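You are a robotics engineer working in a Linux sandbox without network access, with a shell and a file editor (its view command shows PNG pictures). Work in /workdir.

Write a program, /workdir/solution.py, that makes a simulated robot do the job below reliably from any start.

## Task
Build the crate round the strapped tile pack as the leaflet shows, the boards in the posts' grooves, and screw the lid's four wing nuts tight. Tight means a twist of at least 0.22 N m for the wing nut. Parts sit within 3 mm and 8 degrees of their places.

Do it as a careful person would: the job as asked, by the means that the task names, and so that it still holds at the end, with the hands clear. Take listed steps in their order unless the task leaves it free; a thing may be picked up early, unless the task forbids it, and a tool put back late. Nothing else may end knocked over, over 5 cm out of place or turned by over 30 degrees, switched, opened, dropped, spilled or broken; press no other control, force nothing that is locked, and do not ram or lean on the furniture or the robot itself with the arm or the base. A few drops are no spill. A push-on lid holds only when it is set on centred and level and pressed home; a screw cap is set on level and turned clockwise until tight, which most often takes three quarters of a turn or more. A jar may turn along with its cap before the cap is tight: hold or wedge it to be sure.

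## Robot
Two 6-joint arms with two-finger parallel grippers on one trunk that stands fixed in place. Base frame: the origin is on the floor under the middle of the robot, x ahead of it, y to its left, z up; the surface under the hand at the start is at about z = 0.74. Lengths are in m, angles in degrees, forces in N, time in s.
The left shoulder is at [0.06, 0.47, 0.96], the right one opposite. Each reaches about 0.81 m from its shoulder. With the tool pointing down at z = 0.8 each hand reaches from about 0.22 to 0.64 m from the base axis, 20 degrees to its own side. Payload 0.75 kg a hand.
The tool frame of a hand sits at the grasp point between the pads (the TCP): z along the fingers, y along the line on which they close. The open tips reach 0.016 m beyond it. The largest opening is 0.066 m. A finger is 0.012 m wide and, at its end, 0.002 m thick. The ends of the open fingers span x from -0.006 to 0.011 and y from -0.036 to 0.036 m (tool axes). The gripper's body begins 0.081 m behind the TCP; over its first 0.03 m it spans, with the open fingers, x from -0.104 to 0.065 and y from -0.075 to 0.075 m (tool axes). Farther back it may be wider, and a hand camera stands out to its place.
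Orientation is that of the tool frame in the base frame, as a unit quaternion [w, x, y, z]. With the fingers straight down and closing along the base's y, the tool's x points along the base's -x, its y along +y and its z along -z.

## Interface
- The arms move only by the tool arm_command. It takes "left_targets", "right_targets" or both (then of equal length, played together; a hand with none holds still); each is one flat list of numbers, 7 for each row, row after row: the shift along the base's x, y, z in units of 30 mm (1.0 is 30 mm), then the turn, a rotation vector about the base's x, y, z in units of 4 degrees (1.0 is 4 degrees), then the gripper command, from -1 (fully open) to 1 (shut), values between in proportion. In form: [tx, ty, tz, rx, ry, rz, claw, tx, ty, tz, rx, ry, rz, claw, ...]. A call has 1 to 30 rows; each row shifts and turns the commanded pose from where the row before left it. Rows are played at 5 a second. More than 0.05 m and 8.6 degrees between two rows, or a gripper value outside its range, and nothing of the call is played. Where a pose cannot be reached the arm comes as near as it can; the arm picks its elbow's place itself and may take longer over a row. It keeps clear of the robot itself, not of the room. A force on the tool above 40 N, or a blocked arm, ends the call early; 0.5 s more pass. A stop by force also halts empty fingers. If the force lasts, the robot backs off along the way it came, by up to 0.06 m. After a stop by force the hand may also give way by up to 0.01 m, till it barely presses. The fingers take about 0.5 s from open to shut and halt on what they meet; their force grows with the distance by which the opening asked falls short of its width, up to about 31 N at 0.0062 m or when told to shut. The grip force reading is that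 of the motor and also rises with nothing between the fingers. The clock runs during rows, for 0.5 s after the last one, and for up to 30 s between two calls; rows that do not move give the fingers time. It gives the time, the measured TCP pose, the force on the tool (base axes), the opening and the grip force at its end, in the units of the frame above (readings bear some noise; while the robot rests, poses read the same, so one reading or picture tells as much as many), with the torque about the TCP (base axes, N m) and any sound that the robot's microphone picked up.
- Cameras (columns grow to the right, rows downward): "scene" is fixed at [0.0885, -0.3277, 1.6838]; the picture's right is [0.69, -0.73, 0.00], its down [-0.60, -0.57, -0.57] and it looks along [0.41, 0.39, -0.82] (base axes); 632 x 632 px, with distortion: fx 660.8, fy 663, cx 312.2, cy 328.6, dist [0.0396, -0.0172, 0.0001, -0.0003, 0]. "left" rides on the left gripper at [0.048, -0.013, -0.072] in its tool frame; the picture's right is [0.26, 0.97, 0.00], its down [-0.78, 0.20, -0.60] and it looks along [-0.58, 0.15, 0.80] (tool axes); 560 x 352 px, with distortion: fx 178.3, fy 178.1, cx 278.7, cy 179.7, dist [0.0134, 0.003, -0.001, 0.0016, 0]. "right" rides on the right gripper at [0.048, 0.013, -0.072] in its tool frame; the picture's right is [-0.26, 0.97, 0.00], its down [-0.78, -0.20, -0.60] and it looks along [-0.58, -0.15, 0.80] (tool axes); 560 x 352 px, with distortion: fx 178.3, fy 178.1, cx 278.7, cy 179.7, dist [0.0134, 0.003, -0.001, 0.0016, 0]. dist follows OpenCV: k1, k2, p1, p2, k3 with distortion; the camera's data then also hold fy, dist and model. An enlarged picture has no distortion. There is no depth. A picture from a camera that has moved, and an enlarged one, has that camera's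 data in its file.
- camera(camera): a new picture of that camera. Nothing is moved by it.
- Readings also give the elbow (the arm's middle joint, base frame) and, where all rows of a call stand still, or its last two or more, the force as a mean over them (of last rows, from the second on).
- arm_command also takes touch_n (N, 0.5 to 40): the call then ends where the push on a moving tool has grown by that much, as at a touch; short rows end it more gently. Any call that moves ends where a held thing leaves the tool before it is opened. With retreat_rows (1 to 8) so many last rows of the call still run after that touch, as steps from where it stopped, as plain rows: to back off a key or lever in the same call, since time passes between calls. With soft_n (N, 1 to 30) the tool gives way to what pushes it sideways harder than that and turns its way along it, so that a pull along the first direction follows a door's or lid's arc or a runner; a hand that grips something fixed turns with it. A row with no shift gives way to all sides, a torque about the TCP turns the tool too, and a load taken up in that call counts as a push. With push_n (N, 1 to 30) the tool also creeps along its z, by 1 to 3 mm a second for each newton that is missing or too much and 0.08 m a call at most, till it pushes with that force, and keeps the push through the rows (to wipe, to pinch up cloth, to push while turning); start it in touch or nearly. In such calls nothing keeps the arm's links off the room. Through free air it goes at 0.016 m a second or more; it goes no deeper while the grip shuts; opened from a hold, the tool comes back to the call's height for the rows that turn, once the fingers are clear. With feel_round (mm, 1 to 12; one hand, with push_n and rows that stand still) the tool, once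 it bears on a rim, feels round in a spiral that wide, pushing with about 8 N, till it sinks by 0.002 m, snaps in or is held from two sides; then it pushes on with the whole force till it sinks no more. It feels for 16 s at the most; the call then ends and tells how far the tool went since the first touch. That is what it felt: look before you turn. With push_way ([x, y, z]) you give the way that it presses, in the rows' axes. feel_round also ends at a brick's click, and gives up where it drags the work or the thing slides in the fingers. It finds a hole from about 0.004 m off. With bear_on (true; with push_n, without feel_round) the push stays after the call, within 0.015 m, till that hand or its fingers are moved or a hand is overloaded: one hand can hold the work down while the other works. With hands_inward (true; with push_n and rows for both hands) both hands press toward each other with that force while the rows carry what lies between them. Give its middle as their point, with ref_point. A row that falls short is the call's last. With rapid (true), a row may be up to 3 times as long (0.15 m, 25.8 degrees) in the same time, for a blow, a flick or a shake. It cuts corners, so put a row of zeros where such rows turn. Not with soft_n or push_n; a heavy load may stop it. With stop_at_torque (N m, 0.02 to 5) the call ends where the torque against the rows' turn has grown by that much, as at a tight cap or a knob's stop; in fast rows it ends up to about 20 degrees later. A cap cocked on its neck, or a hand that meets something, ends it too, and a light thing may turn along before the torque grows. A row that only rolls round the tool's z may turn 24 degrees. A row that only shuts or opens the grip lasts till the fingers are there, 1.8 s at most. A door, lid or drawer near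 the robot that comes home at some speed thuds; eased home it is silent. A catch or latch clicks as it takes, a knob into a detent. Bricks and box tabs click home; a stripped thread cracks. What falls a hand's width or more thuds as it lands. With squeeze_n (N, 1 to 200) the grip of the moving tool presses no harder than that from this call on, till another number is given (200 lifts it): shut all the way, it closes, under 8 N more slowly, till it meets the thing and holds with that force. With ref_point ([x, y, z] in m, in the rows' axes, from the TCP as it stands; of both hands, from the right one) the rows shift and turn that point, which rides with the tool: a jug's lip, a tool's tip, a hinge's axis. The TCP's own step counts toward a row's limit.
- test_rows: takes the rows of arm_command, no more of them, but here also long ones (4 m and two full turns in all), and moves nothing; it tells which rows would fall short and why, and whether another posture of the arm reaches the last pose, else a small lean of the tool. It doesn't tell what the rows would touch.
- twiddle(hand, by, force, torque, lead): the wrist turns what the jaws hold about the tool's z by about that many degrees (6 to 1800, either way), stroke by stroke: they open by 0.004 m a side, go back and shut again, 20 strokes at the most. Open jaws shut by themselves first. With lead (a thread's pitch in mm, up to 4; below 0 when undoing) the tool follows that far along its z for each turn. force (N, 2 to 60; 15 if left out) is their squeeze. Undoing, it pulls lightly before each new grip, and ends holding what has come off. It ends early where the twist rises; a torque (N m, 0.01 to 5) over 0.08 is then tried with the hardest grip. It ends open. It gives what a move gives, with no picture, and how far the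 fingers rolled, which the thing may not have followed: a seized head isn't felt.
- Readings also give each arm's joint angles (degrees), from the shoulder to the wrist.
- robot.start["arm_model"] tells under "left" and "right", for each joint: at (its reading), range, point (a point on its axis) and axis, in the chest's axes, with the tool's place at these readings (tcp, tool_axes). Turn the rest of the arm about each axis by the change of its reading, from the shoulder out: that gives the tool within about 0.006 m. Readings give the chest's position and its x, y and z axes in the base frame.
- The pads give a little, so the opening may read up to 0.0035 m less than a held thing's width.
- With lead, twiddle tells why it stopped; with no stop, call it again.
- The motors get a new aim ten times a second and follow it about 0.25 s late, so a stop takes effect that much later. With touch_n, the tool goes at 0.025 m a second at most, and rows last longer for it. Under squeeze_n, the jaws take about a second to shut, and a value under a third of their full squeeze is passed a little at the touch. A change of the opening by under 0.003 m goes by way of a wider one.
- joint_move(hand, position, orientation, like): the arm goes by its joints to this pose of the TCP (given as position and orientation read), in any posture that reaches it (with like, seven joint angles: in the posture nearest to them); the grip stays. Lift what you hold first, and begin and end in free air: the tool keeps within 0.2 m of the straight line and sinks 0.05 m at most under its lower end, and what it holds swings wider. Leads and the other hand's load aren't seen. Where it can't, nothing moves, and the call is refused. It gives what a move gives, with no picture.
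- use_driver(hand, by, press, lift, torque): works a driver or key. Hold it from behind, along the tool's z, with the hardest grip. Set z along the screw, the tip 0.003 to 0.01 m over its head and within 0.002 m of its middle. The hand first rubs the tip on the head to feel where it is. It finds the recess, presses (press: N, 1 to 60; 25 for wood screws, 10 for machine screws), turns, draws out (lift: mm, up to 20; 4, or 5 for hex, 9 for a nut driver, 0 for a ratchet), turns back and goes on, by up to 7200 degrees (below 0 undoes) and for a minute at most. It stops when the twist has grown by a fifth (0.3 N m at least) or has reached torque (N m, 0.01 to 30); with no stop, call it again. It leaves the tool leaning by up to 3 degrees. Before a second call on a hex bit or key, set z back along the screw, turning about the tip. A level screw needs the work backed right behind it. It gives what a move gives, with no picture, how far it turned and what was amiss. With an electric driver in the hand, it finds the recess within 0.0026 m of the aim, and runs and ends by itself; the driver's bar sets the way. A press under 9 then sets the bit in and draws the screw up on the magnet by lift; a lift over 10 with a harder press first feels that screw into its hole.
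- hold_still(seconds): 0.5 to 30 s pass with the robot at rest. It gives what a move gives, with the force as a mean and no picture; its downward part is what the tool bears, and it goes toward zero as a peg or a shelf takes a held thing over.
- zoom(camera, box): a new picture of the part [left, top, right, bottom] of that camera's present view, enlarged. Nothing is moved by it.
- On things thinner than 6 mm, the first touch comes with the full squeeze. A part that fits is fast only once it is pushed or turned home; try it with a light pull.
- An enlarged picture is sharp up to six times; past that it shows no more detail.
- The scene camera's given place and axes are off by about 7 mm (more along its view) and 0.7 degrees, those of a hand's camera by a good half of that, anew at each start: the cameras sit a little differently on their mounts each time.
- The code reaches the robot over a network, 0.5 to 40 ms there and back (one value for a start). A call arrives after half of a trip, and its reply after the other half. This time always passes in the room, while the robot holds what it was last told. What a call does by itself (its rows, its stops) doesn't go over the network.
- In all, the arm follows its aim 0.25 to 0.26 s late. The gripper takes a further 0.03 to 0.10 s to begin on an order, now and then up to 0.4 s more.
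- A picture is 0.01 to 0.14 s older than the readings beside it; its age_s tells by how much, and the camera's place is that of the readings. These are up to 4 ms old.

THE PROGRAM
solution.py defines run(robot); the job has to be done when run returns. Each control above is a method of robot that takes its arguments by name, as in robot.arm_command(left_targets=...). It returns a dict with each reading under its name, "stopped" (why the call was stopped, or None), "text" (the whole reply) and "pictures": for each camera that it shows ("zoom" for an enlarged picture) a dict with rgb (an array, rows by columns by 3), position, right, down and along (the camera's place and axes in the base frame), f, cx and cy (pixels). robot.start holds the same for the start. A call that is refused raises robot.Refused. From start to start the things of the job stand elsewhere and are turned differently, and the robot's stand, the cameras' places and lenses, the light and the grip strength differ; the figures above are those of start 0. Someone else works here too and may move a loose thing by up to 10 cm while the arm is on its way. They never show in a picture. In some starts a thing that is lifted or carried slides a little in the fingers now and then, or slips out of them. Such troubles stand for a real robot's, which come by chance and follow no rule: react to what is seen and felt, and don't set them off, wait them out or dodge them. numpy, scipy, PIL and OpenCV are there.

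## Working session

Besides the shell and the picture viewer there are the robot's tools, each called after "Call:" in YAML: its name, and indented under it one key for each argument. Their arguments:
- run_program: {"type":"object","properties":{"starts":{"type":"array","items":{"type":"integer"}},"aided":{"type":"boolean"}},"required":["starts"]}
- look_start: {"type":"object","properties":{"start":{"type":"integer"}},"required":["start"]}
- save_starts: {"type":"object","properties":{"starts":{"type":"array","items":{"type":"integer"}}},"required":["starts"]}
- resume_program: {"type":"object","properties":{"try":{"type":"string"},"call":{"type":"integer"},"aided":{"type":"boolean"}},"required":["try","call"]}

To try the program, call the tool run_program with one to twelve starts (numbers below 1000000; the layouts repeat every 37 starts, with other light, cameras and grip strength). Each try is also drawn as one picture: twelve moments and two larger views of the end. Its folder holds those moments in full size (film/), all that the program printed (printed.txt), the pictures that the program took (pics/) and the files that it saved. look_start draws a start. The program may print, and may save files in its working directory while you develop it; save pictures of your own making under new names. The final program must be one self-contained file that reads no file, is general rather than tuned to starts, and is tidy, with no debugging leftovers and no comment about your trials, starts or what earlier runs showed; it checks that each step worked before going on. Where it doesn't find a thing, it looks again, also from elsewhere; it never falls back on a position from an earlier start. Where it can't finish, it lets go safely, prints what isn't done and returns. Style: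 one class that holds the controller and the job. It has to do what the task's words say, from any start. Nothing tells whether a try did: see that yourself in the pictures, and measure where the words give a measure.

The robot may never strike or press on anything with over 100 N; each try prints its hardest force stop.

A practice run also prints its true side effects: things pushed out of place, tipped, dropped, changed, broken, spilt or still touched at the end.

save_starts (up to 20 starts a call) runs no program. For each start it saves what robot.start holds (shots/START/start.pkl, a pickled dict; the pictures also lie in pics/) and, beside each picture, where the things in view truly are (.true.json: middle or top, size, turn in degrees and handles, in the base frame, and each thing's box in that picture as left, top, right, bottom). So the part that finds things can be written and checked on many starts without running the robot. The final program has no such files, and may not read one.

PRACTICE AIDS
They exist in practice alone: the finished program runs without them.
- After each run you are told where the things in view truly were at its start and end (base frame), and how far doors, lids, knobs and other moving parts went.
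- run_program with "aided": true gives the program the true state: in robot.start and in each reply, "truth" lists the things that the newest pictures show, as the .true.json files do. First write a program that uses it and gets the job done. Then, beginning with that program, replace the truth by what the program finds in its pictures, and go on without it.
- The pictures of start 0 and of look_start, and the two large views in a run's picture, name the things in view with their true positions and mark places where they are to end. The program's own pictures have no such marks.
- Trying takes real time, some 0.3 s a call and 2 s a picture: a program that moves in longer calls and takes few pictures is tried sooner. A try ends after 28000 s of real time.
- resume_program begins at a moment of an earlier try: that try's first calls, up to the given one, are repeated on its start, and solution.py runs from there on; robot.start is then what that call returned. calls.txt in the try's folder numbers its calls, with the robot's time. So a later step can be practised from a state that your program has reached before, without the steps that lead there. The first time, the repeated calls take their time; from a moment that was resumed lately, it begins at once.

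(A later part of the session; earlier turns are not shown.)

```bash
cd /workdir/src; cat g_handle.py
```

```text
    # ------------------------------------------------------------ choosing how to hold a part

    def effort(self, arm, hold, T, above, gap, heights, fall=0.0):
        """How awkward it is to have a part in that hold at T and so far above, and how far short of T the hand has to stop."""
        q = self.reach(arm, T @ hold.G)
        top = None if q is None else self.reach(arm, raised(T @ hold.G, above))
        if top is None or np.abs(top - q).max() > 50 * DEG:
            return np.inf, 0.0
        short = max(0.0, rise_to_clear(heights, arm_points(arm.stand, q, gap)))
        stretch = stretch_cost(min(q[2], top[2]))
        if hold.heavy:
            stretch += max(0.0, 70 * DEG - joints_for(arm.stand, raised(T @ hold.G, 0.13))[2]) / (8 * DEG)
        return np.inf if short > fall else hold.cost + short / 0.02 + stretch + (q[3] / (70 * DEG)) ** 2, short

    def take_effort(self, arm, hold, T, heights):
        return self.effort(arm, hold, T, 0.045, hold.opening, heights)[0]

    def ways_to_take(self, part, heights):
        """The arms and holds in which a part can be taken up, the easiest first; those like one that failed come late."""
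        def shunned(arm, hold):
            return 3 * sum(way.part is part and way.arm is arm and apart(way.hold.G, hold.G)[1] < 25 * DEG for way in self.mishaps)

        holds, alone = HOLDS[part.kind], height_map([part, *self.fixtures], ROOMY)
        if all(self.take_effort(arm, hold, part.T, alone) > 4 for arm, hold in itertools.product(self.arms, holds)):
            holds = holds + [aslant(hold, side * angle) for hold in holds for side in (-1, 1) for angle in (4, 8, 13, 19, 26)]
        return easiest_first(Record(arm=arm, hold=hold, cost=self.take_effort(arm, hold, part.T, heights) + shunned(arm, hold))
                             for arm, hold in itertools.product(self.arms, holds))

    def ways_to_seat(self, seats):
        """The arms and holds in which a part can be brought into one of the seats, the easiest first."""
        heights, ways = height_map(self.things(), TIGHT), []
        for seat, arm in itertools.product(seats, self.arms):
            for S, hold in itertools.product(seat.poses, HOLDS[seat.kind]):
                T = self.base.T @ S
                if seat.kind != "nut" or (hold.tilt == 0 and hold.width > 0.03 and joints_for(arm.stand, T @ hold.G)[5] < -115 * DEG):
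                    cost, short = self.effort(arm, hold, T, seat.mouth - S[2, 3] + seat.hover, hold.width + RELEASE, heights, seat.fall)
                    ways.append(Record(arm=arm, hold=hold, seat=seat, S=S, cost=cost, short=short))
        return easiest_first(ways)

    def direct_plan(self, parts, puts):
        """A part and a way to seat it that go well together, or None. Parts that stand near the crate are taken first."""
        heights, plans = height_map(self.things(), ROOMY), []
        for part in parts:
            distance = min(np.linalg.norm((part.T - self.base.T)[:2, 3]), 0.25)
            plans += [Record(part=part, take=take, put=put, cost=take.cost + put.cost + 10 * distance)
                      for take in self.ways_to_take(part, heights) for put in puts
                      if take.arm is put.arm and (take.hold.square or take.hold) is put.hold]
        return next(iter(easiest_first(plans)), None)

    def free_spots(self, part, things):
        """Poses in which a part could stand, on the table or on the seated lid, and costs that prefer the roomy and near ones."""
        yaws = np.arange(0, 360, 30) * DEG
        places = np.array(list(itertools.product(np.arange(self.front, 0.64, 0.025), np.arange(-0.45, 0.5, 0.025), yaws)))
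        rooms = looked_up(room_map(things, self.front), spread_on_table(places, footprint(part.shape))).min(1)
        spots = [(on_table(*place), 0.04 / room + 2 * np.linalg.norm(place[:2] - self.base.T[:2, 3]))
                 for place, room in zip(places, rooms) if room > 0.012]
        if any(other.kind == "lid" for other in self.seated):
            spots += [(self.base.T @ pose(spot, turn_z(yaw)), 2.0) for spot in LID_SPOTS for yaw in yaws]
        return map(np.array, zip(*spots))

    def relay_plan(self, part, takes, puts=(), taken=(), limit=np.inf):
        """One of the ways to take a part, and a free spot from which one of the puts can be made; or None."""
        things = [*self.things(part), *taken]
        heights, best, (spots, costs) = height_map(things, ROOMY), Record(cost=limit), self.free_spots(part, things)
        puts = easiest_first({(put.arm.hand, id(put.hold)): put for put in puts[::-1]}.values())[:16]
        sides = [(ways, least_costs(ways, spots)) for ways in (puts, takes) if ways]
        bounds = costs + sum(least.min(1) for _, least in sides)
        for k in itertools.takewhile(lambda k: bounds[k] < best.cost, np.argsort(bounds)):
            cost = bounds[k]
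            for ways, least in sides:
                rest, cost, take = cost - least[k].min(), np.inf, None
                for i in itertools.takewhile(lambda i: rest + least[k, i] < min(cost, best.cost), np.argsort(least[k])):
                    way = ways[i]
                    total = rest + way.cost + self.take_effort(way.arm, way.hold.square or way.hold, spots[k], heights)
                    cost, take = (total, way) if total < cost else (cost, take)
            if cost < best.cost:
                best = Record(cost=cost, part=part, take=take, T=spots[k])
        return best if best.cost < limit else None

    def easiest_relay(self, parts, puts=(), taken=(), limit=np.inf):
        """A plan to stand one of the parts elsewhere on the table, or None."""
        heights = height_map(self.things(), ROOMY)
        options = [(part, self.ways_to_take(part, heights)) for part in parts]
        options = sorted((option for option in options if option[1]), key=lambda option: option[1][0].cost)
        return next(filter(None, (self.relay_plan(part, takes, puts, taken, limit) for part, takes in options)), None)

    # ------------------------------------------------------------ taking up and setting down

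    def refit(self, arm, part):
        """Corrects the pose of a thing on the table from the hand's picture; forgets a loose part that is no longer there."""
        kind, others = KINDS[part.kind], self.things(part)
        view = self.snap(arm, apply(part.T, part.shape.corners), 0.015, 3)
        fit = closest_fit(view, kind, round_about(part.T, 5 * MM), others, (5, 2.5, 1.2, 0.6))
        self.trace("refit", view, part, fit, others)
        least = kind.least * (0.4 if fit.weakest > 0.08 else 0.8)
        if fit.score < least or fit.count < 0.1 * len(part.shape.points) or apart(fit.T, part.T)[1] > 30 * DEG:
            self.lose(part, "the %s is not where it was" % part.kind)
        part.T = levelled(fit.T @ pose(UP * part.shape.high[2]), fit.T[2, 3] - TABLE)

    def lose(self, part, why):
        self.loose, self.seated, self.lost = without(self.loose, part), without(self.seated, part), part
        raise RuntimeError(why)

    def hover(self, arm, part, hold, **options):
        arm.claw = claw_for(hold.opening)
        self.travel(arm, raised(part.T @ hold.G, clearing(part, hold) + 0.014), **options)

    def grasp(self, arm, part, hold):
        """Comes down on a part and closes the fingers on it; returns its pose in the tool's axes."""
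        depth = clearing(part, hold)
        for _ in range(3):
            self.refit(arm, part)
            miss = apply(inverse(raised(part.T @ hold.G, depth)) @ self.tool(arm), PAD) - PAD
            if np.linalg.norm(miss) < 3 * MM:
                break
            self.come_over(arm, raised(part.T @ hold.G, depth), [PAD], 1.2 * MM)
        self.slide(arm, part.T @ hold.G, 0.006)
        self.trace("grasp", apply(inverse(part.T @ hold.G) @ self.tool(arm), PAD) - PAD)
        grip = inverse(self.tool(arm)) @ part.T
        if hold.square:
            self.set_gap(arm, 0, squeeze_n=200 if hold.heavy else 6)
            self.trace("shut", arm.gap)
            self.slide(arm, raised(self.tool(arm), 0.022), 0.004)
        self.set_gap(arm, 0, squeeze_n=200)
        self.trace("shut", arm.gap)
        if not gripping(arm, hold):
            self.set_gap(arm, hold.opening)
            self.lose(part, "the fingers did not close on the %s" % part.kind)
        return centred(grip, hold.square or hold)

    def pick(self, arm, part, hold):
        """Takes a loose part up."""
        self.mishaps.append(Record(part=part, arm=arm, hold=hold))
        self.hover(arm, part, hold)
        arm.grip = self.grasp(arm, part, hold)
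        self.mishaps.pop()
        arm.held, arm.hold = part, hold.square or hold
        self.slide(arm, raised(self.tool(arm), 0.03), 0.006)
        self.check_grip(arm)
        self.insist_on_grip(arm)

    def load(self, arm):
        """The held part as a thing to be fitted: it may have slid between the pads, but stays square to them."""
        part, T = arm.held, self.tool(arm) @ centred(arm.grip, arm.hold)
        if not gripping(arm, arm.hold):
            arm.held, part.T = None, T
            self.lose(part, "the %s has slipped out of the fingers" % part.kind)
        across = np.abs(arm.hold.G[:3, 1])
        return Record(shape=part.shape, T=T, spread=np.r_[(2 - 1.7 * across) * MM, (0.15 + 2 * across) * DEG])

    def check_grip(self, arm):
        """Makes sure that the hand still has its part and finds how far that has sunk or swung; returns the picture."""
        thing, pads = self.load(arm), self.tool(arm) @ pose(PAD)
        view = self.snap(arm, apply(thing.T, thing.shape.corners), 0.015, 3)
        starts = [raised(pads @ pose(R=turn_y(swing * DEG)) @ inverse(pads) @ thing.T, -sink * MM)
                  for sink in (0, 6, 12, 18) for swing in (0, -7, 7, -14, 14)]
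        fit = best_fit([view], thing.shape, starts, thing.spread, (4, 2, 1, 0.5))
        self.trace("grip", view, arm, fit)
        if fit.score > 0.3 and fit.count > 60:
            arm.grip = inverse(self.tool(arm)) @ fit.T
        return view

    @staticmethod
    def insist_on_grip(arm):
        """Gives up a grip in which the part has swung far, been pushed up or sunk to the fingertips."""
        meant, held_at = apply(arm.hold.G, PAD)[2], apply(inverse(arm.grip), PAD)[2]
        highest = (meant + arm.held.shape.high[2]) / 2 + 4 * MM
        if apart(arm.grip, inverse(arm.hold.G))[1] > 12 * DEG or not meant / 2 < held_at < highest:
            raise RuntimeError("the %s has slid in the fingers" % arm.held.kind)

    def set_down(self, arm, T):
        """Stands the held part on the table."""
        part = arm.held
        self.travel(arm, raised(T @ inverse(arm.grip), 0.03))
        self.check_grip(arm)
        goal = T @ standing_hold(arm)
        self.come_over(arm, raised(goal, 0.007), apply(arm.grip, FEET[part.kind]), 1.5 * MM)
        self.slide(arm, raised(goal, -0.002), 0.003)
        part.T = levelled(self.tool(arm) @ arm.grip, T[2, 3] - TABLE)
        self.let_go(arm, arm.hold.opening)
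        self.slide(arm, raised(self.tool(arm), clearing(part, arm.hold) + 0.008), 0.008)
        self.refit(arm, part)

    def let_go(self, arm, gap):
        self.set_gap(arm, gap)
        arm.held = None

    def relay(self, plan):
        """Stands a part elsewhere on the table, and returns it."""
        if plan is None:
            raise RuntimeError("there is no way to bring the next part into reach")
        self.trace("relay", plan)
        self.pick(plan.take.arm, plan.part, plan.take.hold)
        self.set_down(plan.take.arm, plan.T)
        return plan.part

    def make_room(self, parts, taken=()):
        """Stands other parts aside until the fingers can get at one of the given ones."""
        for count, part in itertools.product(range(4), parts):
            near = sorted(without(self.loose, part), key=lambda other: apart(other.T, part.T)[0])[:count]
            if self.ways_to_take(part, height_map(self.things(*near), ROOMY)):
                while near:
                    near = without(near, self.relay(self.easiest_relay(near, taken=[*taken, Record(shape=CRATE, T=part.T)])))
                return

    # ------------------------------------------------------------ bringing a part into its seat

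    def watching_pose(self, put, goals):
        """Where the free hand's camera sees a seat from the side, between its open fingers, clear of the other arm at its goals."""
        arm, heights, lid = put.arm.other, height_map(self.things(), WIDE), put.seat.kind == "lid"
        target, busy = apply(self.base.T, [*put.S[:2, 3], put.seat.mouth - 0.02 * lid]), swept_balls(put.arm, goals)
        points = apply(inverse(put.hold.G), KINDS[put.seat.kind].shape.corners * [0.7, 0.7, 0.1])
        places = []
        for distance, rise, swing in itertools.product((0.27, 0.33, 0.4)[lid:], (20, 28, 38, 48), range(55, 150, 15)):
            way = turn_z(swing * DEG * arm.side)[:, 0] * np.cos(rise * DEG) + UP * np.sin(rise * DEG)
            eye = target + distance * way
            goal = self.viewpoint(arm, eye, target, off_axis=26 * DEG, aside=7 * DEG * arm.side)
            q = self.reach(arm, goal)
            if (q is not None and q[2] > BENT and room_between(arm_balls(arm.stand, q), busy) > 0.04
                    and rise_to_clear(heights, arm_points(arm.stand, q, 0.066)) < -0.01):
                hidden = blocked(points, apply(inverse(goals[0]), eye), gripper_shape(round(put.hold.width / MM)).solids, 0).mean()
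                places.append(Record(goal=goal, cost=3 * hidden + 5 * distance + abs(rise - 26) / 20 + abs(swing - 100) / 90
                                     + abs(way @ goals[0][:3, 0])))
        if not places:
            raise RuntimeError("the %s arm finds no place to watch from" % arm.hand)
        return easiest_first(places)[0].goal

    def attend(self, put, high, low):
        """Takes the working arm to the high pose over a seat, and the other one to where it watches the way down to the low one."""
        self.rise(put.arm)
        turns = range(8 if put.seat.kind == "nut" else 1)
        watcher, goal = put.arm.other, self.watching_pose(put, [high] + [low @ pose(R=turn_z(k * np.pi / 4)) for k in turns])
        watcher.claw = -1.0
        self.travel(watcher, goal)
        self.travel(put.arm, high)
        if self.parked(watcher):
            self.travel(watcher, goal, other_yields=False)

    @staticmethod
    def crate_shape(parts):
        """The base with the given seated parts on it."""
        return joined([Record(shape=BASE, T=pose()), *(Record(shape=part.shape, T=part.seat) for part in parts)])

    def neighbours(self, kind, S):
        """The seated parts whose play matters for a seat: the two posts beside a board, or the lid under a nut."""
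        return [part for part in self.seated
                if part.kind == "lid" or ("board" in kind and part.kind == "post" and np.hypot(*(part.seat - S)[:2, 3]) < 0.08)]

    def measure(self, put, part, spread=None):
        """Fits the crate and a part to both hands' pictures. The part is held, or else within the spread of its seat.

        Returns the part's fit and the pose of its seat; that of a board is taken from the grooves of the posts.
        """
        arm, S, near, start = put.arm, put.S, without(self.neighbours(part.kind, put.S), part), levelled(self.base.T)
        views = [self.check_grip(arm) if arm.held else self.snap(arm, apply(start @ S, part.shape.corners), 0.015, 3)]
        thing = self.load(arm) if arm.held else Record(shape=part.shape, T=start @ part.seat, spread=spread)
        opening = apply(start @ raised(S, put.seat.mouth - S[2, 3]), part.shape.corners * [1, 1, 0])
        whole, own = apply(start, BASE.corners), np.vstack([apply(thing.T, part.shape.corners), opening])
        views += [self.snap(arm.other, whole, 0.01, 6, CAMERA_DOUBT), self.snap(arm.other, own, 0.012, 6, CAMERA_DOUBT)]
        if part.kind == "lid":
            tips = sorted(apply(start, BASE.rods[:, [0, 1, 3]]), key=lambda tip: np.linalg.norm(tip - views[1].camera[:3, 3]))
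            views += [self.snap(arm.other, [tip], 0.03, 6, CAMERA_DOUBT) for tip in tips[:2]]
        else:
            views.append(self.snap(arm, whole, 0.0, 3))
        nut = part.kind == "nut"
        frame = [] if nut else [other for other in without(self.seated, *near, part) if other.kind == "post"]
        rest, others = without(self.seated, part, *near, *frame), self.fixtures + without(self.loose, part)
        rough = best_fit(views, joined(built_on(pose(), near)) if nut else self.crate_shape(frame + near), round_about(start, 4 * MM)[::2],
                         spread_of(4, 1 + nut, 0.3, 2), (5, 2.5, 1), [thing, *others, *built_on(start, rest)], 0.44)
        if nut:
            anchor = Record(shape=rod_end_shape(*S[:2, 3] / MM), T=rough.T, spread=spread_of(0.8, 0.25, 0.02, 0.02))
        else:
            anchor = Record(shape=self.crate_shape(frame), T=levelled(rough.T @ pose(UP * put.seat.mouth)), spread=spread_of(3, 1, 0.3, 2))
        thing.T = thing.T if arm.held else anchor.T @ part.seat
        things = [anchor, thing, *built_on(anchor.T, near)]
        base, fit, *sides = fit_together(views, things, others + built_on(anchor.T, rest))
        self.trace("measure", [base, fit, *sides], things, others + built_on(anchor.T, rest), views, arm)
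        if sides[0].score < 0.65 * near[0].score if nut else max(rough.score, base.score) < 0.25:
            self.lose(self.base, "the crate is not where it was")
        self.base.T, goal = levelled(base.T @ pose(UP * put.seat.mouth)), base.T @ S
        if len(sides) == 2:
            along = goal[:3, 0]
            first, second = sorted(sides, key=lambda side: side.T[:3, 3] @ along)
            ends = [apply(inverse(goal) @ side.T, np.r_[0.011 * np.round(side.T[:3, :2].T @ along * way), 0.104])
                    for side, way in ((first, 1), (second, -1))]
            x, y, _ = ends[1] - ends[0]
            goal = goal @ pose(np.mean(ends, axis=0) * [1, 1, 0], turn_z(np.arctan2(y, x)))
        return fit, goal

    def jiggle(self, arm, T, radius, twist, descent=0.0):
        """Presses the held part down to the pose T while it circles and twists a little, to find its way in."""
        shares = np.arange(1, 41) / 40
        circling = [T @ pose(radius * min(0.3 + share, 1) * turn_z(10 * np.pi * share)[:, 0] + UP * descent * max(1 - 1.25 * share, 0),
                             turn_z(twist * np.sin(7 * np.pi * share))) for share in shares]
        self.follow((arm, [joints_for(arm.stand, P @ inverse(arm.grip)) for P in [*circling, T]]), learn=0)

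    def approach(self, put):
        """Brings the held part high over its seat, where the other hand watches it."""
        T = self.base.T @ put.S @ inverse(put.arm.grip)
        self.attend(put, raised(T, put.seat.mouth - put.S[2, 3] + put.seat.hover), raised(T, put.short))

    def errors_at_mouth(self, put):
        """How far the held part's feet are from the mouth of its seat, and the pose of the seat."""
        fit, goal = self.measure(put, put.arm.held)
        put.arm.grip, feet = inverse(self.tool(put.arm)) @ fit.T, FEET[put.seat.kind]
        errors = apply(inverse(raised(goal, put.seat.mouth - put.S[2, 3])) @ fit.T, feet) - feet
        self.trace("align", errors)
        return Record(aside=np.hypot(*errors.T[:2]).max(), low=errors[:, 2].min(), high=errors[:, 2].max(),
                      inside=errors[:, 2].max() < -put.seat.bite and np.abs(errors[:, :2]).max() < 3.5 * MM), goal

    def enter(self, put):
        """Lines the held part up with its seat and lets it down until it is guided; returns the pose of the seat."""
        arm, entry, presses, target = put.arm, put.seat.mouth - put.S[2, 3], 0, None
        for attempt in range(18):
            errors, goal = self.errors_at_mouth(put)
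            if errors.inside:
                return goal
            if errors.low < MM:
                self.slide(arm, raised(self.tool(arm), 0.008 - errors.low), 0.004)
            self.insist_on_grip(arm)
            if not (MM < errors.low and errors.high < 8 * MM and errors.aside < put.seat.play * (1 + attempt / 8)):
                seen = raised(goal, entry + 0.005) @ inverse(arm.grip)
                target = between(target, seen, 0.6) if attempt > 1 and target is not None and errors.aside < 3 * MM else seen
                self.come_over(arm, target, apply(arm.grip, FEET[put.seat.kind]), 0.55 * put.seat.play, 7)
                continue
            if presses:
                self.jiggle(arm, raised(goal, entry - 0.006), (1.2 + 0.3 * presses) * MM, 0.6 * DEG, 0.008)
            else:
                self.slide(arm, raised(goal, entry - 0.006) @ inverse(arm.grip), 0.003)
            presses, target = presses + 1, None
        raise RuntimeError("the %s does not go in" % put.seat.kind)

    def let_down(self, put, goal):
        """Lowers the held part, which is guided already, as far as the hand can follow it, lets go and checks that it sits."""
        arm, part, entry = put.arm, put.arm.held, put.seat.mouth - put.S[2, 3]
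        hand = arm_points(arm.stand, joints_for(arm.stand, goal @ inverse(arm.grip)), arm.hold.width + RELEASE)
        short = np.clip(rise_to_clear(height_map(self.things(), TIGHT), hand), 0, entry - 0.012) if put.seat.fall else 0
        end = raised(goal, short - 1.5 * MM)
        height = (self.tool(arm) @ arm.grip - end)[2, 3]
        for stop in np.linspace(height, 0, int(height / 0.04) + 2)[1:]:
            left = self.slide(arm, raised(end, stop) @ inverse(arm.grip), 0.006, 0.5 * (stop > 0))
            for radius in (1.0, 1.5, 2.0):
                self.trace("down", (self.tool(arm) @ arm.grip - raised(end, stop))[:3, 3])
                if left < (8 if stop else 4.5) * MM:
                    break
                self.jiggle(arm, raised(end, stop - MM), radius * MM, (3 if part.kind == "post" else 1) * DEG, left + 4 * MM)
                left = (self.tool(arm) @ arm.grip - end)[2, 3] - stop
            if left > 8 * MM and put.seat.fall:
                break
            if left > 8 * MM:
                self.slide(arm, raised(goal, entry + 0.01) @ inverse(arm.grip), 0.006)
                raise RuntimeError("the %s sticks on its way down" % part.kind)
        self.let_go(arm, arm.hold.width + RELEASE)
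        part.T = goal
        self.slide(arm, raised(self.tool(arm), max(entry * ("board" in part.kind), clearing(part, arm.hold) + 0.008)), 0.008)
        self.count_seated(part, put)
        if not self.sits(put, part, spread_of(1, 2, 1, 1)):
            self.lose(part, "the %s does not sit in its place" % part.kind)
        part.place = put.seat

    def sits(self, put, part, spread):
        """Whether the pictures show a part that has been let go in its seat."""
        fit, goal = self.measure(put, part, spread)
        self.trace("seated", fit, goal)
        top, part.score = part.shape.high * UP, fit.score
        return fit.score > 0.2 and np.abs(apply(fit.T, top) - apply(goal, top)).max() < 4 * MM

    def count_seated(self, part, put):
        part.seat, part.place = put.S, None
        self.loose = without(self.loose, part)
        self.seated.append(part)
```

```bash
cd /workdir/src; cat h_job.py
```

```text
    # ------------------------------------------------------------ the wing nuts

    def start_nut(self, put):
        """Turns the held nut, which is pressed on its rod, into the thread and lets it go."""
        arm, part = put.arm, put.arm.held
        self.roll(arm, STROKE_END - arm.read[5], 12 * DEG)
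        self.count_seated(part, put)
        part.seat = pose(put.S[:3, 3], turn_z(yaw_of(inverse(self.base.T) @ self.tool(arm) @ arm.grip)))
        self.slack = Record(part=part, put=put, strokes=0, idle=[0.07], tight=False)
        self.let_go(arm, arm.hold.opening)

    def over_nut(self, nut, lead=0.0, latest=30 * DEG):
        """The upright tool pose that has the fingertips beside the wings, clear of the lid, and turned past them by the lead.

        Of the two such poses it is the one with the wrist less than half a turn before the latest angle.
        """
        S = self.base.T @ nut.part.seat
        T = pointing(S[:3, 3] + 0.024 * UP, yaw_of(S) - lead, 0)
        return T if latest - np.pi <= joints_for(nut.put.arm.stand, T)[5] < latest else T @ pose(R=turn_z(np.pi))

    def set_spanner(self, nut, lead, latest, shift=0.0):
        """Turns the open jaws back and closes them half way, so that they stand beside the nut's wings like a spanner.

        Returns the wrist's angle at which they will meet the wings.
        """
        arm = nut.put.arm
        for _ in range(3):
            goal = self.over_nut(nut, lead, latest) @ pose([shift, 0, 0])
            q = joints_for(arm.stand, goal)
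            self.set_gap(arm, nut.put.hold.opening)
            if not arm.aim_known:
                self.renew_aim(arm)
            self.roll(arm, q[5] - self.joints(arm)[5], 22 * DEG)
            self.come_over(arm, goal, tolerance=1.5 * MM, tries=4)
            self.send([(arm, [self.aim_for(arm, q, 0)])])
            self.set_gap(arm, SPANNER)
            if arm.gap < SPANNER + 4 * MM:
                return q[5] - lead + WING_LAG
            nut.part.seat = nut.part.seat @ pose(R=turn_z(60 * DEG))
        raise RuntimeError("the jaws do not get beside the nut's wings")

    def note_wings(self, nut, contact):
        """Keeps track of the wings, which the spanner has pushed ahead since the wrist's angle of contact."""
        nut.part.seat = nut.part.seat @ pose(R=turn_z(min(0, contact - self.joints(nut.put.arm)[5])))

    def pull_tight(self, nut):
        """Turns a nut on in small steps; returns whether the twist has got well over what is asked.

        A twist that stays a little lower counts too, since the whole crate then turns on the table.
        """
        arm, twists = nut.put.arm, np.zeros(1)
        contact = self.set_spanner(nut, 28 * DEG, 70 * DEG, -PAD[0])
        while twists[-2:].mean() < TWIST and (twists > 0.17).sum() < 16 and len(twists) < (45 if twists.max() > 0.1 else 25):
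            self.roll(arm, 2 * DEG)
            self.trace("stroke", arm, nut.put, None)
            twists = np.append(twists, arm.twist - np.median(nut.idle))
        self.note_wings(nut, contact)
        self.trace("pull", twists)
        return twists[-2:].mean() >= TWIST or np.median(twists[-7:]) > TWIST - 0.07

    def run_down(self, nut):
        """Turns a nut stroke by stroke, slowly toward the end, and pulls it tight where the twist rises."""
        arm, pulls = nut.put.arm, 0
        for _ in range(max(14 - nut.strokes, 6)):
            contact = self.set_spanner(nut, 9 * DEG, 30 * DEG)
            nut.strokes += 1
            step, torque = (16 * DEG, 0.2) if nut.strokes <= QUICK_STROKES else (3.7 * DEG, 0.14)
            stopped = self.roll(arm, STROKE_END - arm.read[5], step, stop_at_torque=torque)
            self.trace("stroke", arm, nut.put, stopped)
            self.note_wings(nut, contact)
            if not stopped and arm.twist < np.median(nut.idle) + 0.15:
                nut.idle.append(arm.twist)
                continue
            if self.pull_tight(nut):
                return
            pulls += 1
            if pulls == 2:
                break
        raise RuntimeError("the nut does not get tight")

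    def tighten(self, nut):
        """Tightens a nut that has been started on its rod, and checks that it is down on the lid."""
        put, arm, spread = nut.put, nut.put.arm, spread_of(1, 3, 0.5, 12)
        if nut.strokes or apart(self.tool(arm), self.over_nut(nut))[0] > 0.025:
            arm.claw = claw_for(put.hold.opening)
            self.attend(put, *(raised(self.over_nut(nut), height) for height in (0.035, 0)))
            if self.measure(put, nut.part, spread)[0].score < 0.12 and nut.strokes > 18:
                self.slack = None
                self.lose(nut.part, "the nut is not on its rod")
        if not nut.tight:
            self.run_down(nut)
            nut.tight = True
            self.set_gap(arm, put.hold.opening)
            self.slide(arm, raised(self.tool(arm), 0.035), 0.008)
        nut.tight = self.sits(put, nut.part, spread) or nut.strokes > QUICK_STROKES
        if not nut.tight:
            raise RuntimeError("the nut is not down on the lid")
        nut.part.place, self.slack = put.seat, None

    # ------------------------------------------------------------ sliding the base into reach

    def ways_to_station(self):
        """Paths along the table that end with all rods of the base in reach from straight above, the best first."""
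        start = np.array([*self.base.T[:2, 3], yaw_of(self.base.T)])
        steps = np.stack(np.meshgrid(np.arange(-36, 7), np.arange(-26, 27), np.arange(-20, 21), indexing="ij"), axis=-1)
        places, first = (start + steps * [0.01, 0.01, 5 * DEG]).reshape(-1, 3), np.flatnonzero(~steps.any(-1))[0]
        small = [part for part in self.loose if part.kind in ("post", "nut")]
        room = room_map(without(self.things(self.base), *small), 0)
        rim = np.array([point for point in footprint(BASE) if (np.abs(point) > BASE.high[:2] - MM).any()])
        rooms = np.concatenate([looked_up(room, spread_on_table(some, rim)).min(1) for some in np.array_split(places, 20)])
        overhang = self.front - spread_on_table(places, BASE.corners)[..., 0].min(1)
        allowed = (rooms > min(0.006, rooms[first] - MM)) & (overhang < max(0.022, overhang[first] + MM))
        tolls = np.where(allowed, 0.03 + 1e-5 / (rooms + MM) ** 2, np.inf)
        costs, before = cheapest_paths(tolls.reshape(steps.shape[:3]), first)
        shoulders = np.array([arm.stand[:2, 3] for arm in self.arms])
        rods = np.linalg.norm(spread_on_table(places, BASE.rods)[:, :, None] - shoulders, axis=3).min(2).max(1)
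        middle = np.linalg.norm(places[:, None, :2] - shoulders, axis=2).max(1)
        costs += np.maximum(rods - 0.5, 0) ** 2 * 500 + np.maximum(rods - 0.535, 0) ** 2 * 4000
        costs += np.maximum(middle - 0.56, 0) * 15 + 0.04 / (rooms + 0.01)
        costs += np.maximum(overhang, 0) * 20 + np.abs(places[:, 2] - start[2]) * 0.5 + np.where(rods < 0.564, 0, np.inf)
        costs[first] -= 1.5
        ways = []
        for last in np.argsort(costs)[:300]:
            cells = [last]
            while before[cells[0]] >= 0:
                cells.insert(0, before[cells[0]])
            swept = spread_on_table(places[cells[1:]], rim)
            hits = [part for part in small if np.linalg.norm(swept - part.T[:2, 3], axis=2).min(initial=1) < 0.036]
            ways.append(Record(cost=costs[last] + 0.5 * len(hits), path=[on_table(*place) for place in places[cells]], hits=hits))
        return easiest_first(ways)

    def pinches_for(self, path):
        """For each arm a hold on a rod of the base, and the joint angles with which it follows the path; or None.

        Where the tools cannot turn as far as the base does, the rods turn between the fingers.
        """
        heights, own_heights = height_map(self.things(), ROOMY), height_map([self.base], ROOMY)
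        holds = [way for arm in self.arms for way in easiest_first(
            Record(arm=arm, hold=hold, cost=self.take_effort(arm, hold, path[0], heights)) for hold in ROD_HOLDS)]
        for lag in (0, 0.5, 1):
            ways = {arm.hand: [] for arm in self.arms}
            for way in holds:
                rod, stand = pose([*way.hold.corner, 0]), way.arm.stand
                poses = [T @ rod @ pose(R=turn_z(lag * yaw_of(inverse(T) @ path[0]))) @ inverse(rod) @ way.hold.G for T in path]
                way.joints = [joints_for(stand, T) for T in poses]
                if (all(map(within_reach, way.joints)) and self.reach(way.arm, raised(poses[-1], 0.04)) is not None
                        and all(rise_to_clear(own_heights, apply(path[0] @ inverse(T), arm_points(stand, q, way.hold.opening))) < 0
                                for T, q in zip(path[::-3], way.joints[::-3]))):
                    way.balls = [arm_balls(stand, q) for q in way.joints[:1] + way.joints[::-3]]
                    ways[way.arm.hand].append(way)
            for left, right in sorted(itertools.product(*ways.values()), key=lambda pair: pair[0].cost + pair[1].cost):
                if left.hold.corner != right.hold.corner and all(room_between(a, b) > 0.02 for a, b in zip(left.balls, right.balls)):
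                    return left, right
        return None

    def slide_base(self, path, pinches):
        """Takes the base by two of its rods and slides it along the path."""
        for k, way in enumerate(pinches):
            self.hover(way.arm, self.base, way.hold, other_yields=k == 0)
        for way in pinches:
            self.grasp(way.arm, self.base, way.hold)
        self.follow(*((way.arm, way.joints[1:]) for way in pinches), learn=0)
        self.base.T = path[-1]
        for way in pinches:
            self.set_gap(way.arm, way.hold.opening)
        for way in pinches:
            self.slide(way.arm, raised(self.tool(way.arm), 0.04), 0.008)
        self.refit(pinches[0].arm, self.base)

    def bring_base(self):
        """Slides the base to where the hands can work on all of it, and first stands aside what it would hit or hem in."""
        for way in self.ways_to_station()[::10]:
            pinches = len(way.path) > 1 and self.pinches_for(way.path)
            if pinches is not None:
                break
        else:
            raise RuntimeError("there is no way to bring the base into reach")
        self.trace("station", way, pinches)
        crate = Record(shape=CRATE, T=way.path[-1])
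        taken = [crate, *(Record(shape=BASE, T=T) for T in way.path)]
        later = [part for part in without(self.loose, *way.hits) if part.kind not in ("pack", "post")]
        parts = way.hits + [part for part in later if not self.ways_to_take(part, height_map([part, crate, *self.fixtures], ROOMY))]
        while parts:
            self.make_room(parts, taken)
            parts = without(parts, self.relay(self.easiest_relay(parts, taken=taken)))
        if pinches:
            self.slide_base(way.path, pinches)

    # ------------------------------------------------------------ the job

    def free_seats(self, seats):
        return without(seats, *(part.place for part in self.seated))

    def within_grasp(self, parts, puts):
        """A plan to take one of the parts straight to a seat; first stands one elsewhere if that makes it much easier."""
        for _ in range(3):
            plan = self.direct_plan(parts, puts)
            detour = self.easiest_relay(parts, puts, limit=plan.take.cost + plan.put.cost - 0.5 if plan else np.inf)
            if plan and not detour:
                return plan
            leaning = [Record(arm=puts[0].arm, hold=hold, cost=hold.cost) for hold in HOLDS[parts[0].kind] if hold.tilt in (30, 60)]
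            parts = [self.relay(detour or self.easiest_relay(parts, leaning))]
        raise RuntimeError("the %s is out of reach" % parts[0].kind)

    def fill_seat(self, seats):
        """Puts one part into one of the seats."""
        if not self.slack:
            seats = [seat for seat in seats if seat.kind == seats[0].kind]
            parts = [part for part in self.loose if part.kind == seats[0].kind]
            self.make_room(parts)
            puts = self.ways_to_seat(seats)
            if not puts:
                raise RuntimeError("no %s can be brought to its place" % seats[0].kind)
            plan = self.within_grasp(parts, puts)
            self.trace("plan", plan)
            self.pick(plan.take.arm, plan.part, plan.take.hold)
            self.approach(plan.put)
            goal = self.enter(plan.put)
            if plan.part.kind != "nut":
                return self.let_down(plan.put, goal)
            self.start_nut(plan.put)
        return self.tighten(self.slack)

    def prepare(self):
        self.scan_for_base()
        self.learn_arms()

    def empty_hands(self):
        """Stands what a hand holds on the table, and opens fingers that are shut on nothing."""
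        for arm in self.arms:
            if arm.held:
                self.rise(arm)
                hold = Record(**{**vars(arm.hold), "G": raised(standing_hold(arm), 0.008)})
                plan = self.relay_plan(arm.held, [Record(arm=arm, hold=hold, cost=0)])
                if plan is None:
                    raise RuntimeError("there is no room to put the %s down" % arm.held.kind)
                self.set_down(arm, plan.T)
            elif arm.claw == 1:
                self.set_gap(arm, arm.gap + 0.02)

    def persist(self, step):
        """Takes a step. Where it goes wrong, empties the hands, looks for what is lost, and takes it anew."""
        for _ in range(5):
            try:
                if self.lost is self.base:
                    self.find_crate()
                self.empty_hands()
                if self.lost:
                    self.search()
                return step()
            except (RuntimeError, ValueError, self.robot.Refused) as error:
                self.trace("trouble", error)
                trouble = error
        raise RuntimeError(trouble)

    def stand_clear(self):
        for arm in self.arms:
            self.park(arm)

    def build(self):
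        """Does the whole job, or else stops safely and tells what is not done."""
        try:
            for step in (self.prepare, self.survey, self.find_front, self.bring_base):
                self.persist(step)
            for _, seats in STEPS:
                while self.free_seats(seats):
                    self.persist(lambda: self.fill_seat(self.free_seats(seats)))
        except RuntimeError as error:
            print("Not done: %s, because %s." % (", ".join(name for name, seats in STEPS if self.free_seats(seats)), error))
        self.lost = None
        try:
            self.persist(self.stand_clear)
        except RuntimeError as error:
            print("The hands are not parked, because %s." % error)


def run(robot):
    CrateBuilder(robot).build()
```

```bash
cd /workdir/src; cat a_geometry.py b_shapes.py
```

```text
"""Builds the tile crate with two soft arms, guided by the hand cameras."""
import contextlib
import functools
import itertools
from types import SimpleNamespace as Record

import cv2
import numpy as np
from scipy.sparse import coo_matrix, csgraph

MM = 0.001
DEG = np.pi / 180
UP = np.array([0.0, 0.0, 1.0])
TABLE = 0.74
HANDS = ("left", "right")
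WORK_AREA = np.array([[0.15, -0.7], [0.88, 0.78]])

SHOULDER = {"left": np.array([0.06, 0.47, 0.96]), "right": np.array([0.06, -0.47, 0.96])}
JOINT_SIGNS = {"left": np.array([-1, 1, 1, -1, 1, -1]), "right": np.ones(6)}
UPPER_ARM, FOREARM, HAND_LENGTH, ARM_BEND = 0.30585, 0.3, 0.1997, np.arctan2(0.05955, 0.3)
JOINT_LOW = np.array([-150, -95, 28, -120, 15, -166]) * DEG
JOINT_HIGH = np.array([150, 66, 165, 120, 120, 166]) * DEG
BENT = 42 * DEG


# ---------------------------------------------------------------- poses and arm kinematics

def rotation(vector):
    return cv2.Rodrigues(np.asarray(vector, float))[0]


def rotation_vector(R):
    """Rotation vector of R, exact also for very small turns."""
    v = np.array([R[2, 1] - R[1, 2], R[0, 2] - R[2, 0], R[1, 0] - R[0, 1]]) / 2
    return v if np.linalg.norm(v) < 1e-3 and np.trace(R) > 0 else cv2.Rodrigues(R)[0].ravel()


def turn_y(a):
    c, s = np.cos(a), np.sin(a)
    return np.array([[c, 0, s], [0, 1, 0], [-s, 0, c]])


def turn_z(a):
    c, s = np.cos(a), np.sin(a)
    return np.array([[c, -s, 0], [s, c, 0], [0, 0, 1]])


def pose(place=(0, 0, 0), R=None):
    T = np.eye(4)
    T[:3, 3] = place
    if R is not None:
        T[:3, :3] = R
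    return T


def inverse(T):
    return pose(-T[:3, :3].T @ T[:3, 3], T[:3, :3].T)


def apply(T, points):
    return np.asarray(points) @ T[:3, :3].T + T[:3, 3]


def raised(T, height):
    return pose(UP * height) @ T


def on_table(x, y, yaw):
    return pose([x, y, TABLE], turn_z(yaw))


def yaw_of(T):
    return np.arctan2(T[1, 0], T[0, 0])


def levelled(T, foot=0.0):
    """The pose set upright, that high above the table."""
    return raised(on_table(*T[:2, 3], yaw_of(T)), foot)


def wrapped(angle, period=2 * np.pi):
    return (angle + period / 2) % period - period / 2


def unit(v):
    return v / np.linalg.norm(v)


def small_pose(x):
    return pose(x[:3], rotation(x[3:]))


def pose_change(T):
    return np.r_[T[:3, 3], rotation_vector(T[:3, :3])]


def between(A, B, share):
    turn = rotation_vector(B[:3, :3] @ A[:3, :3].T)
    return pose(A[:3, 3] + (B[:3, 3] - A[:3, 3]) * share, rotation(turn * share) @ A[:3, :3])


def apart(A, B):
    """Distance and angle between two poses."""
    x = pose_change(inverse(A) @ B)
    return np.linalg.norm(x[:3]), np.linalg.norm(x[3:])


def pointing(place, heading, tilt):
    """Tool pose whose fingers point down, leaning by tilt toward the heading."""
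    return pose(place, turn_z(heading) @ turn_y(np.pi - tilt))


def arm_chain(stand, q):
    """Tool pose, elbow, wrist and the six joint axes of the arm whose shoulder has the pose stand."""
    waist = stand[:3, :3] @ turn_z(q[0])
    elbow = stand[:3, 3] + (waist @ turn_y(q[1] + ARM_BEND))[:, 2] * UPPER_ARM
    forearm = waist @ turn_y(q[1] + q[2])
    wrist = elbow + forearm[:, 2] * FOREARM
    rolled = forearm @ turn_z(q[3])
    R = rolled @ turn_y(q[4]) @ turn_z(q[5])
    axes = np.array([waist[:, 2], waist[:, 1], waist[:, 1], forearm[:, 2], rolled[:, 1], R[:, 2]])
    return pose(wrist + R[:, 2] * HAND_LENGTH, R), elbow, wrist, axes


def tool_at(stand, q):
    return arm_chain(stand, q)[0]


def joints_for(stand, T):
    """Elbow-up joint angles for the tool pose T; the arm is stretched toward a pose that is too far."""
    T = inverse(stand) @ T
    wrist = T[:3, 3] - HAND_LENGTH * T[:3, 2]
    d = min(max(np.linalg.norm(wrist), 0.02), UPPER_ARM + FOREARM - 1e-6)
    lean = np.arctan2(np.hypot(wrist[0], wrist[1]), wrist[2])
    waist = np.arctan2(wrist[1], wrist[0])
    shoulder = lean - np.arccos((UPPER_ARM ** 2 + d * d - FOREARM ** 2) / (2 * UPPER_ARM * d)) - ARM_BEND
    pitch = lean + np.arccos((FOREARM ** 2 + d * d - UPPER_ARM ** 2) / (2 * FOREARM * d))
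    M = (turn_z(waist) @ turn_y(pitch)).T @ T[:3, :3]
    return np.array([waist, shoulder, pitch - shoulder, np.arctan2(M[1, 2], M[0, 2]),
                     np.arctan2(np.hypot(M[0, 2], M[1, 2]), M[2, 2]), np.arctan2(M[2, 1], -M[2, 0])])


def within_reach(q):
    return bool(((q > JOINT_LOW) & (q < JOINT_HIGH)).all())


def sag_and_play(q):
    """How far each joint hangs behind its aim by weight, and how far friction lets it stop to either side of that."""
    T, elbow, wrist, _ = arm_chain(pose(), q)
    at_elbow, at_wrist, at_tool = np.array([elbow, wrist, T[:3, 3]]) @ turn_z(q[0])[:, 0]
    sag = [0, -2.5 * at_wrist - 0.6 * (at_tool - at_wrist), -1.3 * (at_wrist - at_elbow) - 0.5 * (at_tool - at_wrist), 0, 0, 0]
    return np.array(sag) * DEG, np.array([0.14, 0.6 + abs(at_wrist), 0.4, 0.14, 0.28, 0.13]) * DEG


def reading_pose(reply, hand):
    w, *v = reply[hand + "_orientation"]
    return pose(reply[hand + "_position"], rotation(unit(np.array(v)) * 2 * np.arctan2(np.linalg.norm(v), w)))


def reading_joints(reply, hand):
    """Joint angles that agree best with both the angles and the tool pose of a reply."""
    q = np.delete(reply[hand + "_joint angles"], 2) * DEG * JOINT_SIGNS[hand]
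    (T, elbow, wrist, axes), read = arm_chain(pose(SHOULDER[hand]), q), reading_pose(reply, hand)
    levers = T[:3, 3] - np.array([SHOULDER[hand]] * 2 + [elbow] + [wrist] * 3)
    slopes = np.vstack([10 * np.cross(axes, levers).T, axes.T, np.eye(6)])
    errors = np.r_[10 * (read - T)[:3, 3], rotation_vector(read[:3, :3] @ T[:3, :3].T), np.zeros(6)]
    return q + np.linalg.lstsq(slopes, errors, rcond=None)[0]


def claw_for(gap):
    return float(np.clip(1 - 2 * gap / 0.066, -1, 1))


def picture_pose(picture):
    u, _, vt = np.linalg.svd(np.array([picture["right"], picture["down"], picture["along"]]).T)
    return pose(picture["position"], u @ vt)


# ---------------------------------------------------------------- shapes of the parts (given in mm)

def rectangle(x0, x1, y0, y1):
    return [(x0, y0), (x1, y0), (x1, y1), (x0, y1)]


def prism(corners, z0, z1):
    """Edges of an upright prism."""
    sides = list(zip(corners, corners[1:] + corners[:1]))
    return [(*a, z, *b, z) for a, b in sides for z in (z0, z1)] + [(*a, z0, *a, z1) for a in corners]


def circle(x, y, z, radius, count=16):
    """A level circle as short tangents."""
    angles = np.arange(count) * 2 * np.pi / count
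    return [(x + radius * c + 0.1 * s, y + radius * s - 0.1 * c, z, x + radius * c - 0.1 * s, y + radius * s + 0.1 * c, z)
            for c, s in zip(np.cos(angles), np.sin(angles))]


def solid(x0, x1, y0, y1, z0, z1):
    return min(x0, x1), min(y0, y1), min(z0, z1), max(x0, x1), max(y0, y1), max(z0, z1)


def box_corners(low, high):
    return np.array(list(itertools.product(*zip(low, high))))


def measured(points, tangents, solids, rods):
    low, high = solids[:, :3].min(0), solids[:, 3:].max(0)
    return Record(points=points, tangents=tangents, solids=solids, rods=rods, low=low, high=high,
                  centre=(low + high) / 2, radius=np.linalg.norm(high - low) / 2, corners=box_corners(low, high))


def make_shape(edges, solids, spacing, rods=()):
    """Points along the edges with their directions, the solid boxes, and upright cylinders (x, y, z0, z1, r)."""
    edges = np.array(edges, float) * MM
    span = edges[:, 3:] - edges[:, :3]
    length = np.linalg.norm(span, axis=1)
    counts = np.maximum(1, np.round(length / (spacing * MM))).astype(int)
    index = np.repeat(np.arange(len(edges)), counts)
    share = np.concatenate([(np.arange(n) + 0.5) / n for n in counts])
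    return measured(edges[index, :3] + span[index] * share[:, None], (span / length[:, None])[index],
                    np.array(solids, float) * MM, np.array(rods, float).reshape(-1, 5) * MM)


def joined(things):
    """One shape from things that stand square to each other; the first one gives the rods."""
    boxes = [apply(thing.T, thing.shape.solids.reshape(-1, 2, 3)) for thing in things]
    return measured(np.vstack([apply(thing.T, thing.shape.points) for thing in things]),
                    np.vstack([thing.shape.tangents @ thing.T[:3, :3].T for thing in things]),
                    np.vstack([np.c_[box.min(1), box.max(1)] for box in boxes]), things[0].shape.rods)


def base_shape():
    edges = (prism(rectangle(-100, 100, -80, 80), 16.5, 27.9) + prism(rectangle(-58.5, 58.5, -21, 21), 28, 43.8)
             + prism(rectangle(-50.7, 50.7, -13.1, 13.1), 28, 43.8))
    solids, rods = [solid(-100, 100, -80, 80, 16.5, 27.9)], []
    for a in (-1, 1):
        edges += prism(rectangle(a * 59.6, a * 92.3, -79.8, 79.8), 0, 16.5)
        solids += [solid(a * 59.6, a * 92.3, -79.8, 79.8, 0, 16.5), solid(-58.5, 58.5, a * 13.1, a * 21, 27, 43.8),
                   solid(a * 50.7, a * 58.5, -21, 21, 27, 43.8)]
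        for b in (-1, 1):
            x, y = 75 * a, 55 * b
            bracket = [(-8, 15.7), (15.7, 15.7), (15.7, -8), (18.4, -8), (18.4, 18.4), (-8, 18.4)]
            edges += prism([(x + a * u, y + b * v) for u, v in bracket], 28, 35.5) + circle(x, y, 151, 3, 8)
            solids += [solid(x - 2.6, x + 2.6, y - 2.6, y + 2.6, 28, 150.9),
                       solid(x - 8 * a, x + 18.4 * a, y + 15.7 * b, y + 18.4 * b, 27, 35.5),
                       solid(x + 15.7 * a, x + 18.4 * a, y - 8 * b, y + 18.4 * b, 27, 35.5)]
            rods.append((x, y, 28, 149, 3.7))
    return make_shape(edges, solids, 3, rods)


def rod_end_shape(x, y):
    """The end of one of the base's rods, which stands out above the lid."""
    return make_shape(circle(x, y, 151, 3, 24), [solid(x - 2.6, x + 2.6, y - 2.6, y + 2.6, 140, 150.9)], 1, [(x, y, 140, 149.5, 3.7)])


def post_shape():
    """The grooves are in the +x and +y faces."""
    corners = [(-15, -15), (15, -15), (15, -4.6), (8, -4.6), (8, 4.6), (15, 4.6),
               (15, 15), (4.6, 15), (4.6, 8), (-4.6, 8), (-4.6, 15), (-15, 15)]
    edges = prism(corners, 0, 104) + circle(0, 0, 104, 4.5) + circle(0, 0, 0, 4.5)
    return make_shape(edges, [solid(-15, 8, -15, 8, 0, 104), solid(-15, 15, -15, -4.6, 0, 104),
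                              solid(-15, -4.6, -15, 15, 0, 104), solid(4.6, 15, 4.6, 15, 0, 104)], 2.5)


def notches_shape():
    """The edges on a post's top that tell its four sides apart."""
    ends = [(15, -4.6, 8, -4.6), (8, -4.6, 8, 4.6), (8, 4.6, 15, 4.6), (-15, -4.6, -15, 4.6)]
    edges = [edge for x0, y0, x1, y1 in ends for edge in ((x0, y0, 104, x1, y1, 104), (y0, x0, 104, y1, x1, 104))]
    return make_shape(edges, [solid(-15, 15, -15, 15, 102, 104)], 1)


def board_shape(length, chamfer=1.2):
    low, high = np.array([-length / 2, -4, 0]), np.array([length / 2, 4, 52])
    edges, solids = [], []
    for inset in chamfer * (1 - np.eye(3)):
        corners = box_corners(low + inset, high - inset)
        edges += [(*a, *b) for a, b in itertools.combinations(corners, 2) if (a != b).sum() == 1 and inset[a != b] > 0]
        solids.append((*corners[0], *corners[-1]))
    return make_shape(edges, solids, 2.5)


def rack_shape():
    """The stretch of a rack that holds one board."""
    solids = [solid(-30, 30, -20, 20, 0, 8), solid(-30, 30, -10.6, -4.6, 0, 22), solid(-30, 30, 4.6, 10.6, 0, 22)]
    return make_shape(prism(rectangle(-30, 30, -20, 20), 0, 8), solids, 4)


def pack_shape():
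    edges = prism(rectangle(-49.3, 49.3, -11.7, 11.7), 0, 99.7)
    for x in (-30, -22, 22, 30):
        edges += [(x, -12, 100, x, 12, 100), (x, -12, 0, x, -12, 100), (x, 12, 0, x, 12, 100)]
    return make_shape(edges, [solid(-49.3, 49.3, -11.7, 11.7, 0, 99.7)], 3)


def lid_shape():
    edges = prism(rectangle(-94.8, 94.8, -74.8, 74.8), 0.2, 7.9) + prism(rectangle(-34.5, 34.5, -10.8, 10.8), 8, 31.7)
    for x, y in itertools.product((-75, 75), (-55, 55)):
        edges += circle(x, y, 8, 4.9)
    return make_shape(edges, [solid(-94.8, 94.8, -74.8, 74.8, 0.2, 7.9), solid(-34.5, 34.5, -10.8, 10.8, 7, 31.7)], 3)


def nut_shape():
    """The wings stand out along x."""
    edges, solids = circle(0, 0, 8.5, 4.25, 20) + circle(0, 0, 8.5, 8.9, 28), [solid(-6.3, 6.3, -6.3, 6.3, 0, 8.4)]
    wing = [(6.3, 8.5), (12.5, 19.7), (17, 19.7), (19, 16), (19, 10)]
    for a in (-1, 1):
        edges += [(a * x0, y, z0, a * x1, y, z1) for (x0, z0), (x1, z1) in zip(wing, wing[1:]) for y in (-2.1, 2.1)]
        edges += [(a * 19, -2.1, 16, a * 19, 2.1, 16)]
        solids += [solid(a * 6.4, a * 12.5, -2.1, 2.1, 3, 9.5), solid(a * 12.5, a * 17, -2.1, 2.1, 7, 19.7),
                   solid(a * 10, a * 19, -2.1, 2.1, 9, 15), solid(-3, 3, 0, a * 8.3, 0, 8.4)]
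    return make_shape(edges, solids, 1.2)


def leaflet_shape():
    def on_face(y, up):
        return up * 0.52, y, up * 0.854

    edges = [(*on_face(-y, up), *on_face(y, up)) for y, up in ((211, 1), (203, 96), (203, 184), (203, 271), (211, 301))]
    edges += [(*on_face(y, 0), *on_face(y, 301)) for y in (-211, 211)]
    return make_shape(edges, [solid(up * 0.52 + 2, 313 - up * 0.52, -210, 210, 0, up * 0.854) for up in range(10, 299, 16)], 8)


def plate_shape():
    """The robot's own plate and the feet of the arms on it, with the room that the robot keeps round them, in the base frame."""
    feet = [(60, y, 836, 960, 105) for y in (-470, 470)]
    return make_shape([(180, -600, 835, 180, 600, 835)], [solid(0, 181, -600, 600, 760, 836)], 100, feet)


@functools.lru_cache(maxsize=None)
def gripper_shape(opening):
    """The gripper in the tool's axes, with the fingers that many mm apart."""
    profile = [(16, -3, 8, 2), (8, -6, 9, 6), (0, -9, 10, 10), (-10, -14, 12.5, 15), (-20, -19, 15, 20),
               (-30, -24, 18, 25), (-42, -31, 27, 28), (-56, -31, 27, 28), (-73, -25, 19, 28)]
    levels = np.r_[np.arange(16, -32, -4), -37, -44, -56, -73]
    x0, x1, thick = (np.interp(-levels, [-row[0] for row in profile], [row[k] for row in profile]) for k in (1, 2, 3))
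    solids = [solid(x0[k], x1[k], side * opening / 2, side * (opening / 2 + thick[k]), levels[k], levels[k - 1])
              for k in range(1, len(levels)) for side in (-1, 1)]
    edges = [edge for box in solids for edge in prism(rectangle(box[0], box[3], box[1], box[4]), box[2], box[5])[1:8:2]]
    body = [solid(-26, 18, -75, 75, -100, -73), solid(15, 66, -25, 25, -95, -73), solid(-43, 20, -32, 32, -230, -100),
            solid(-116, -40, -28, 28, -140, -97)]
    for x0, y0, z0, x1, y1, z1 in body:
        edges += prism(rectangle(x0, x1, y0, y1), z0, z1) + [(x, y0, z1, x, y1, z1) for x in np.arange(x0 + 11, x1, 11)]
    return make_shape(edges, solids + body, 7)
```

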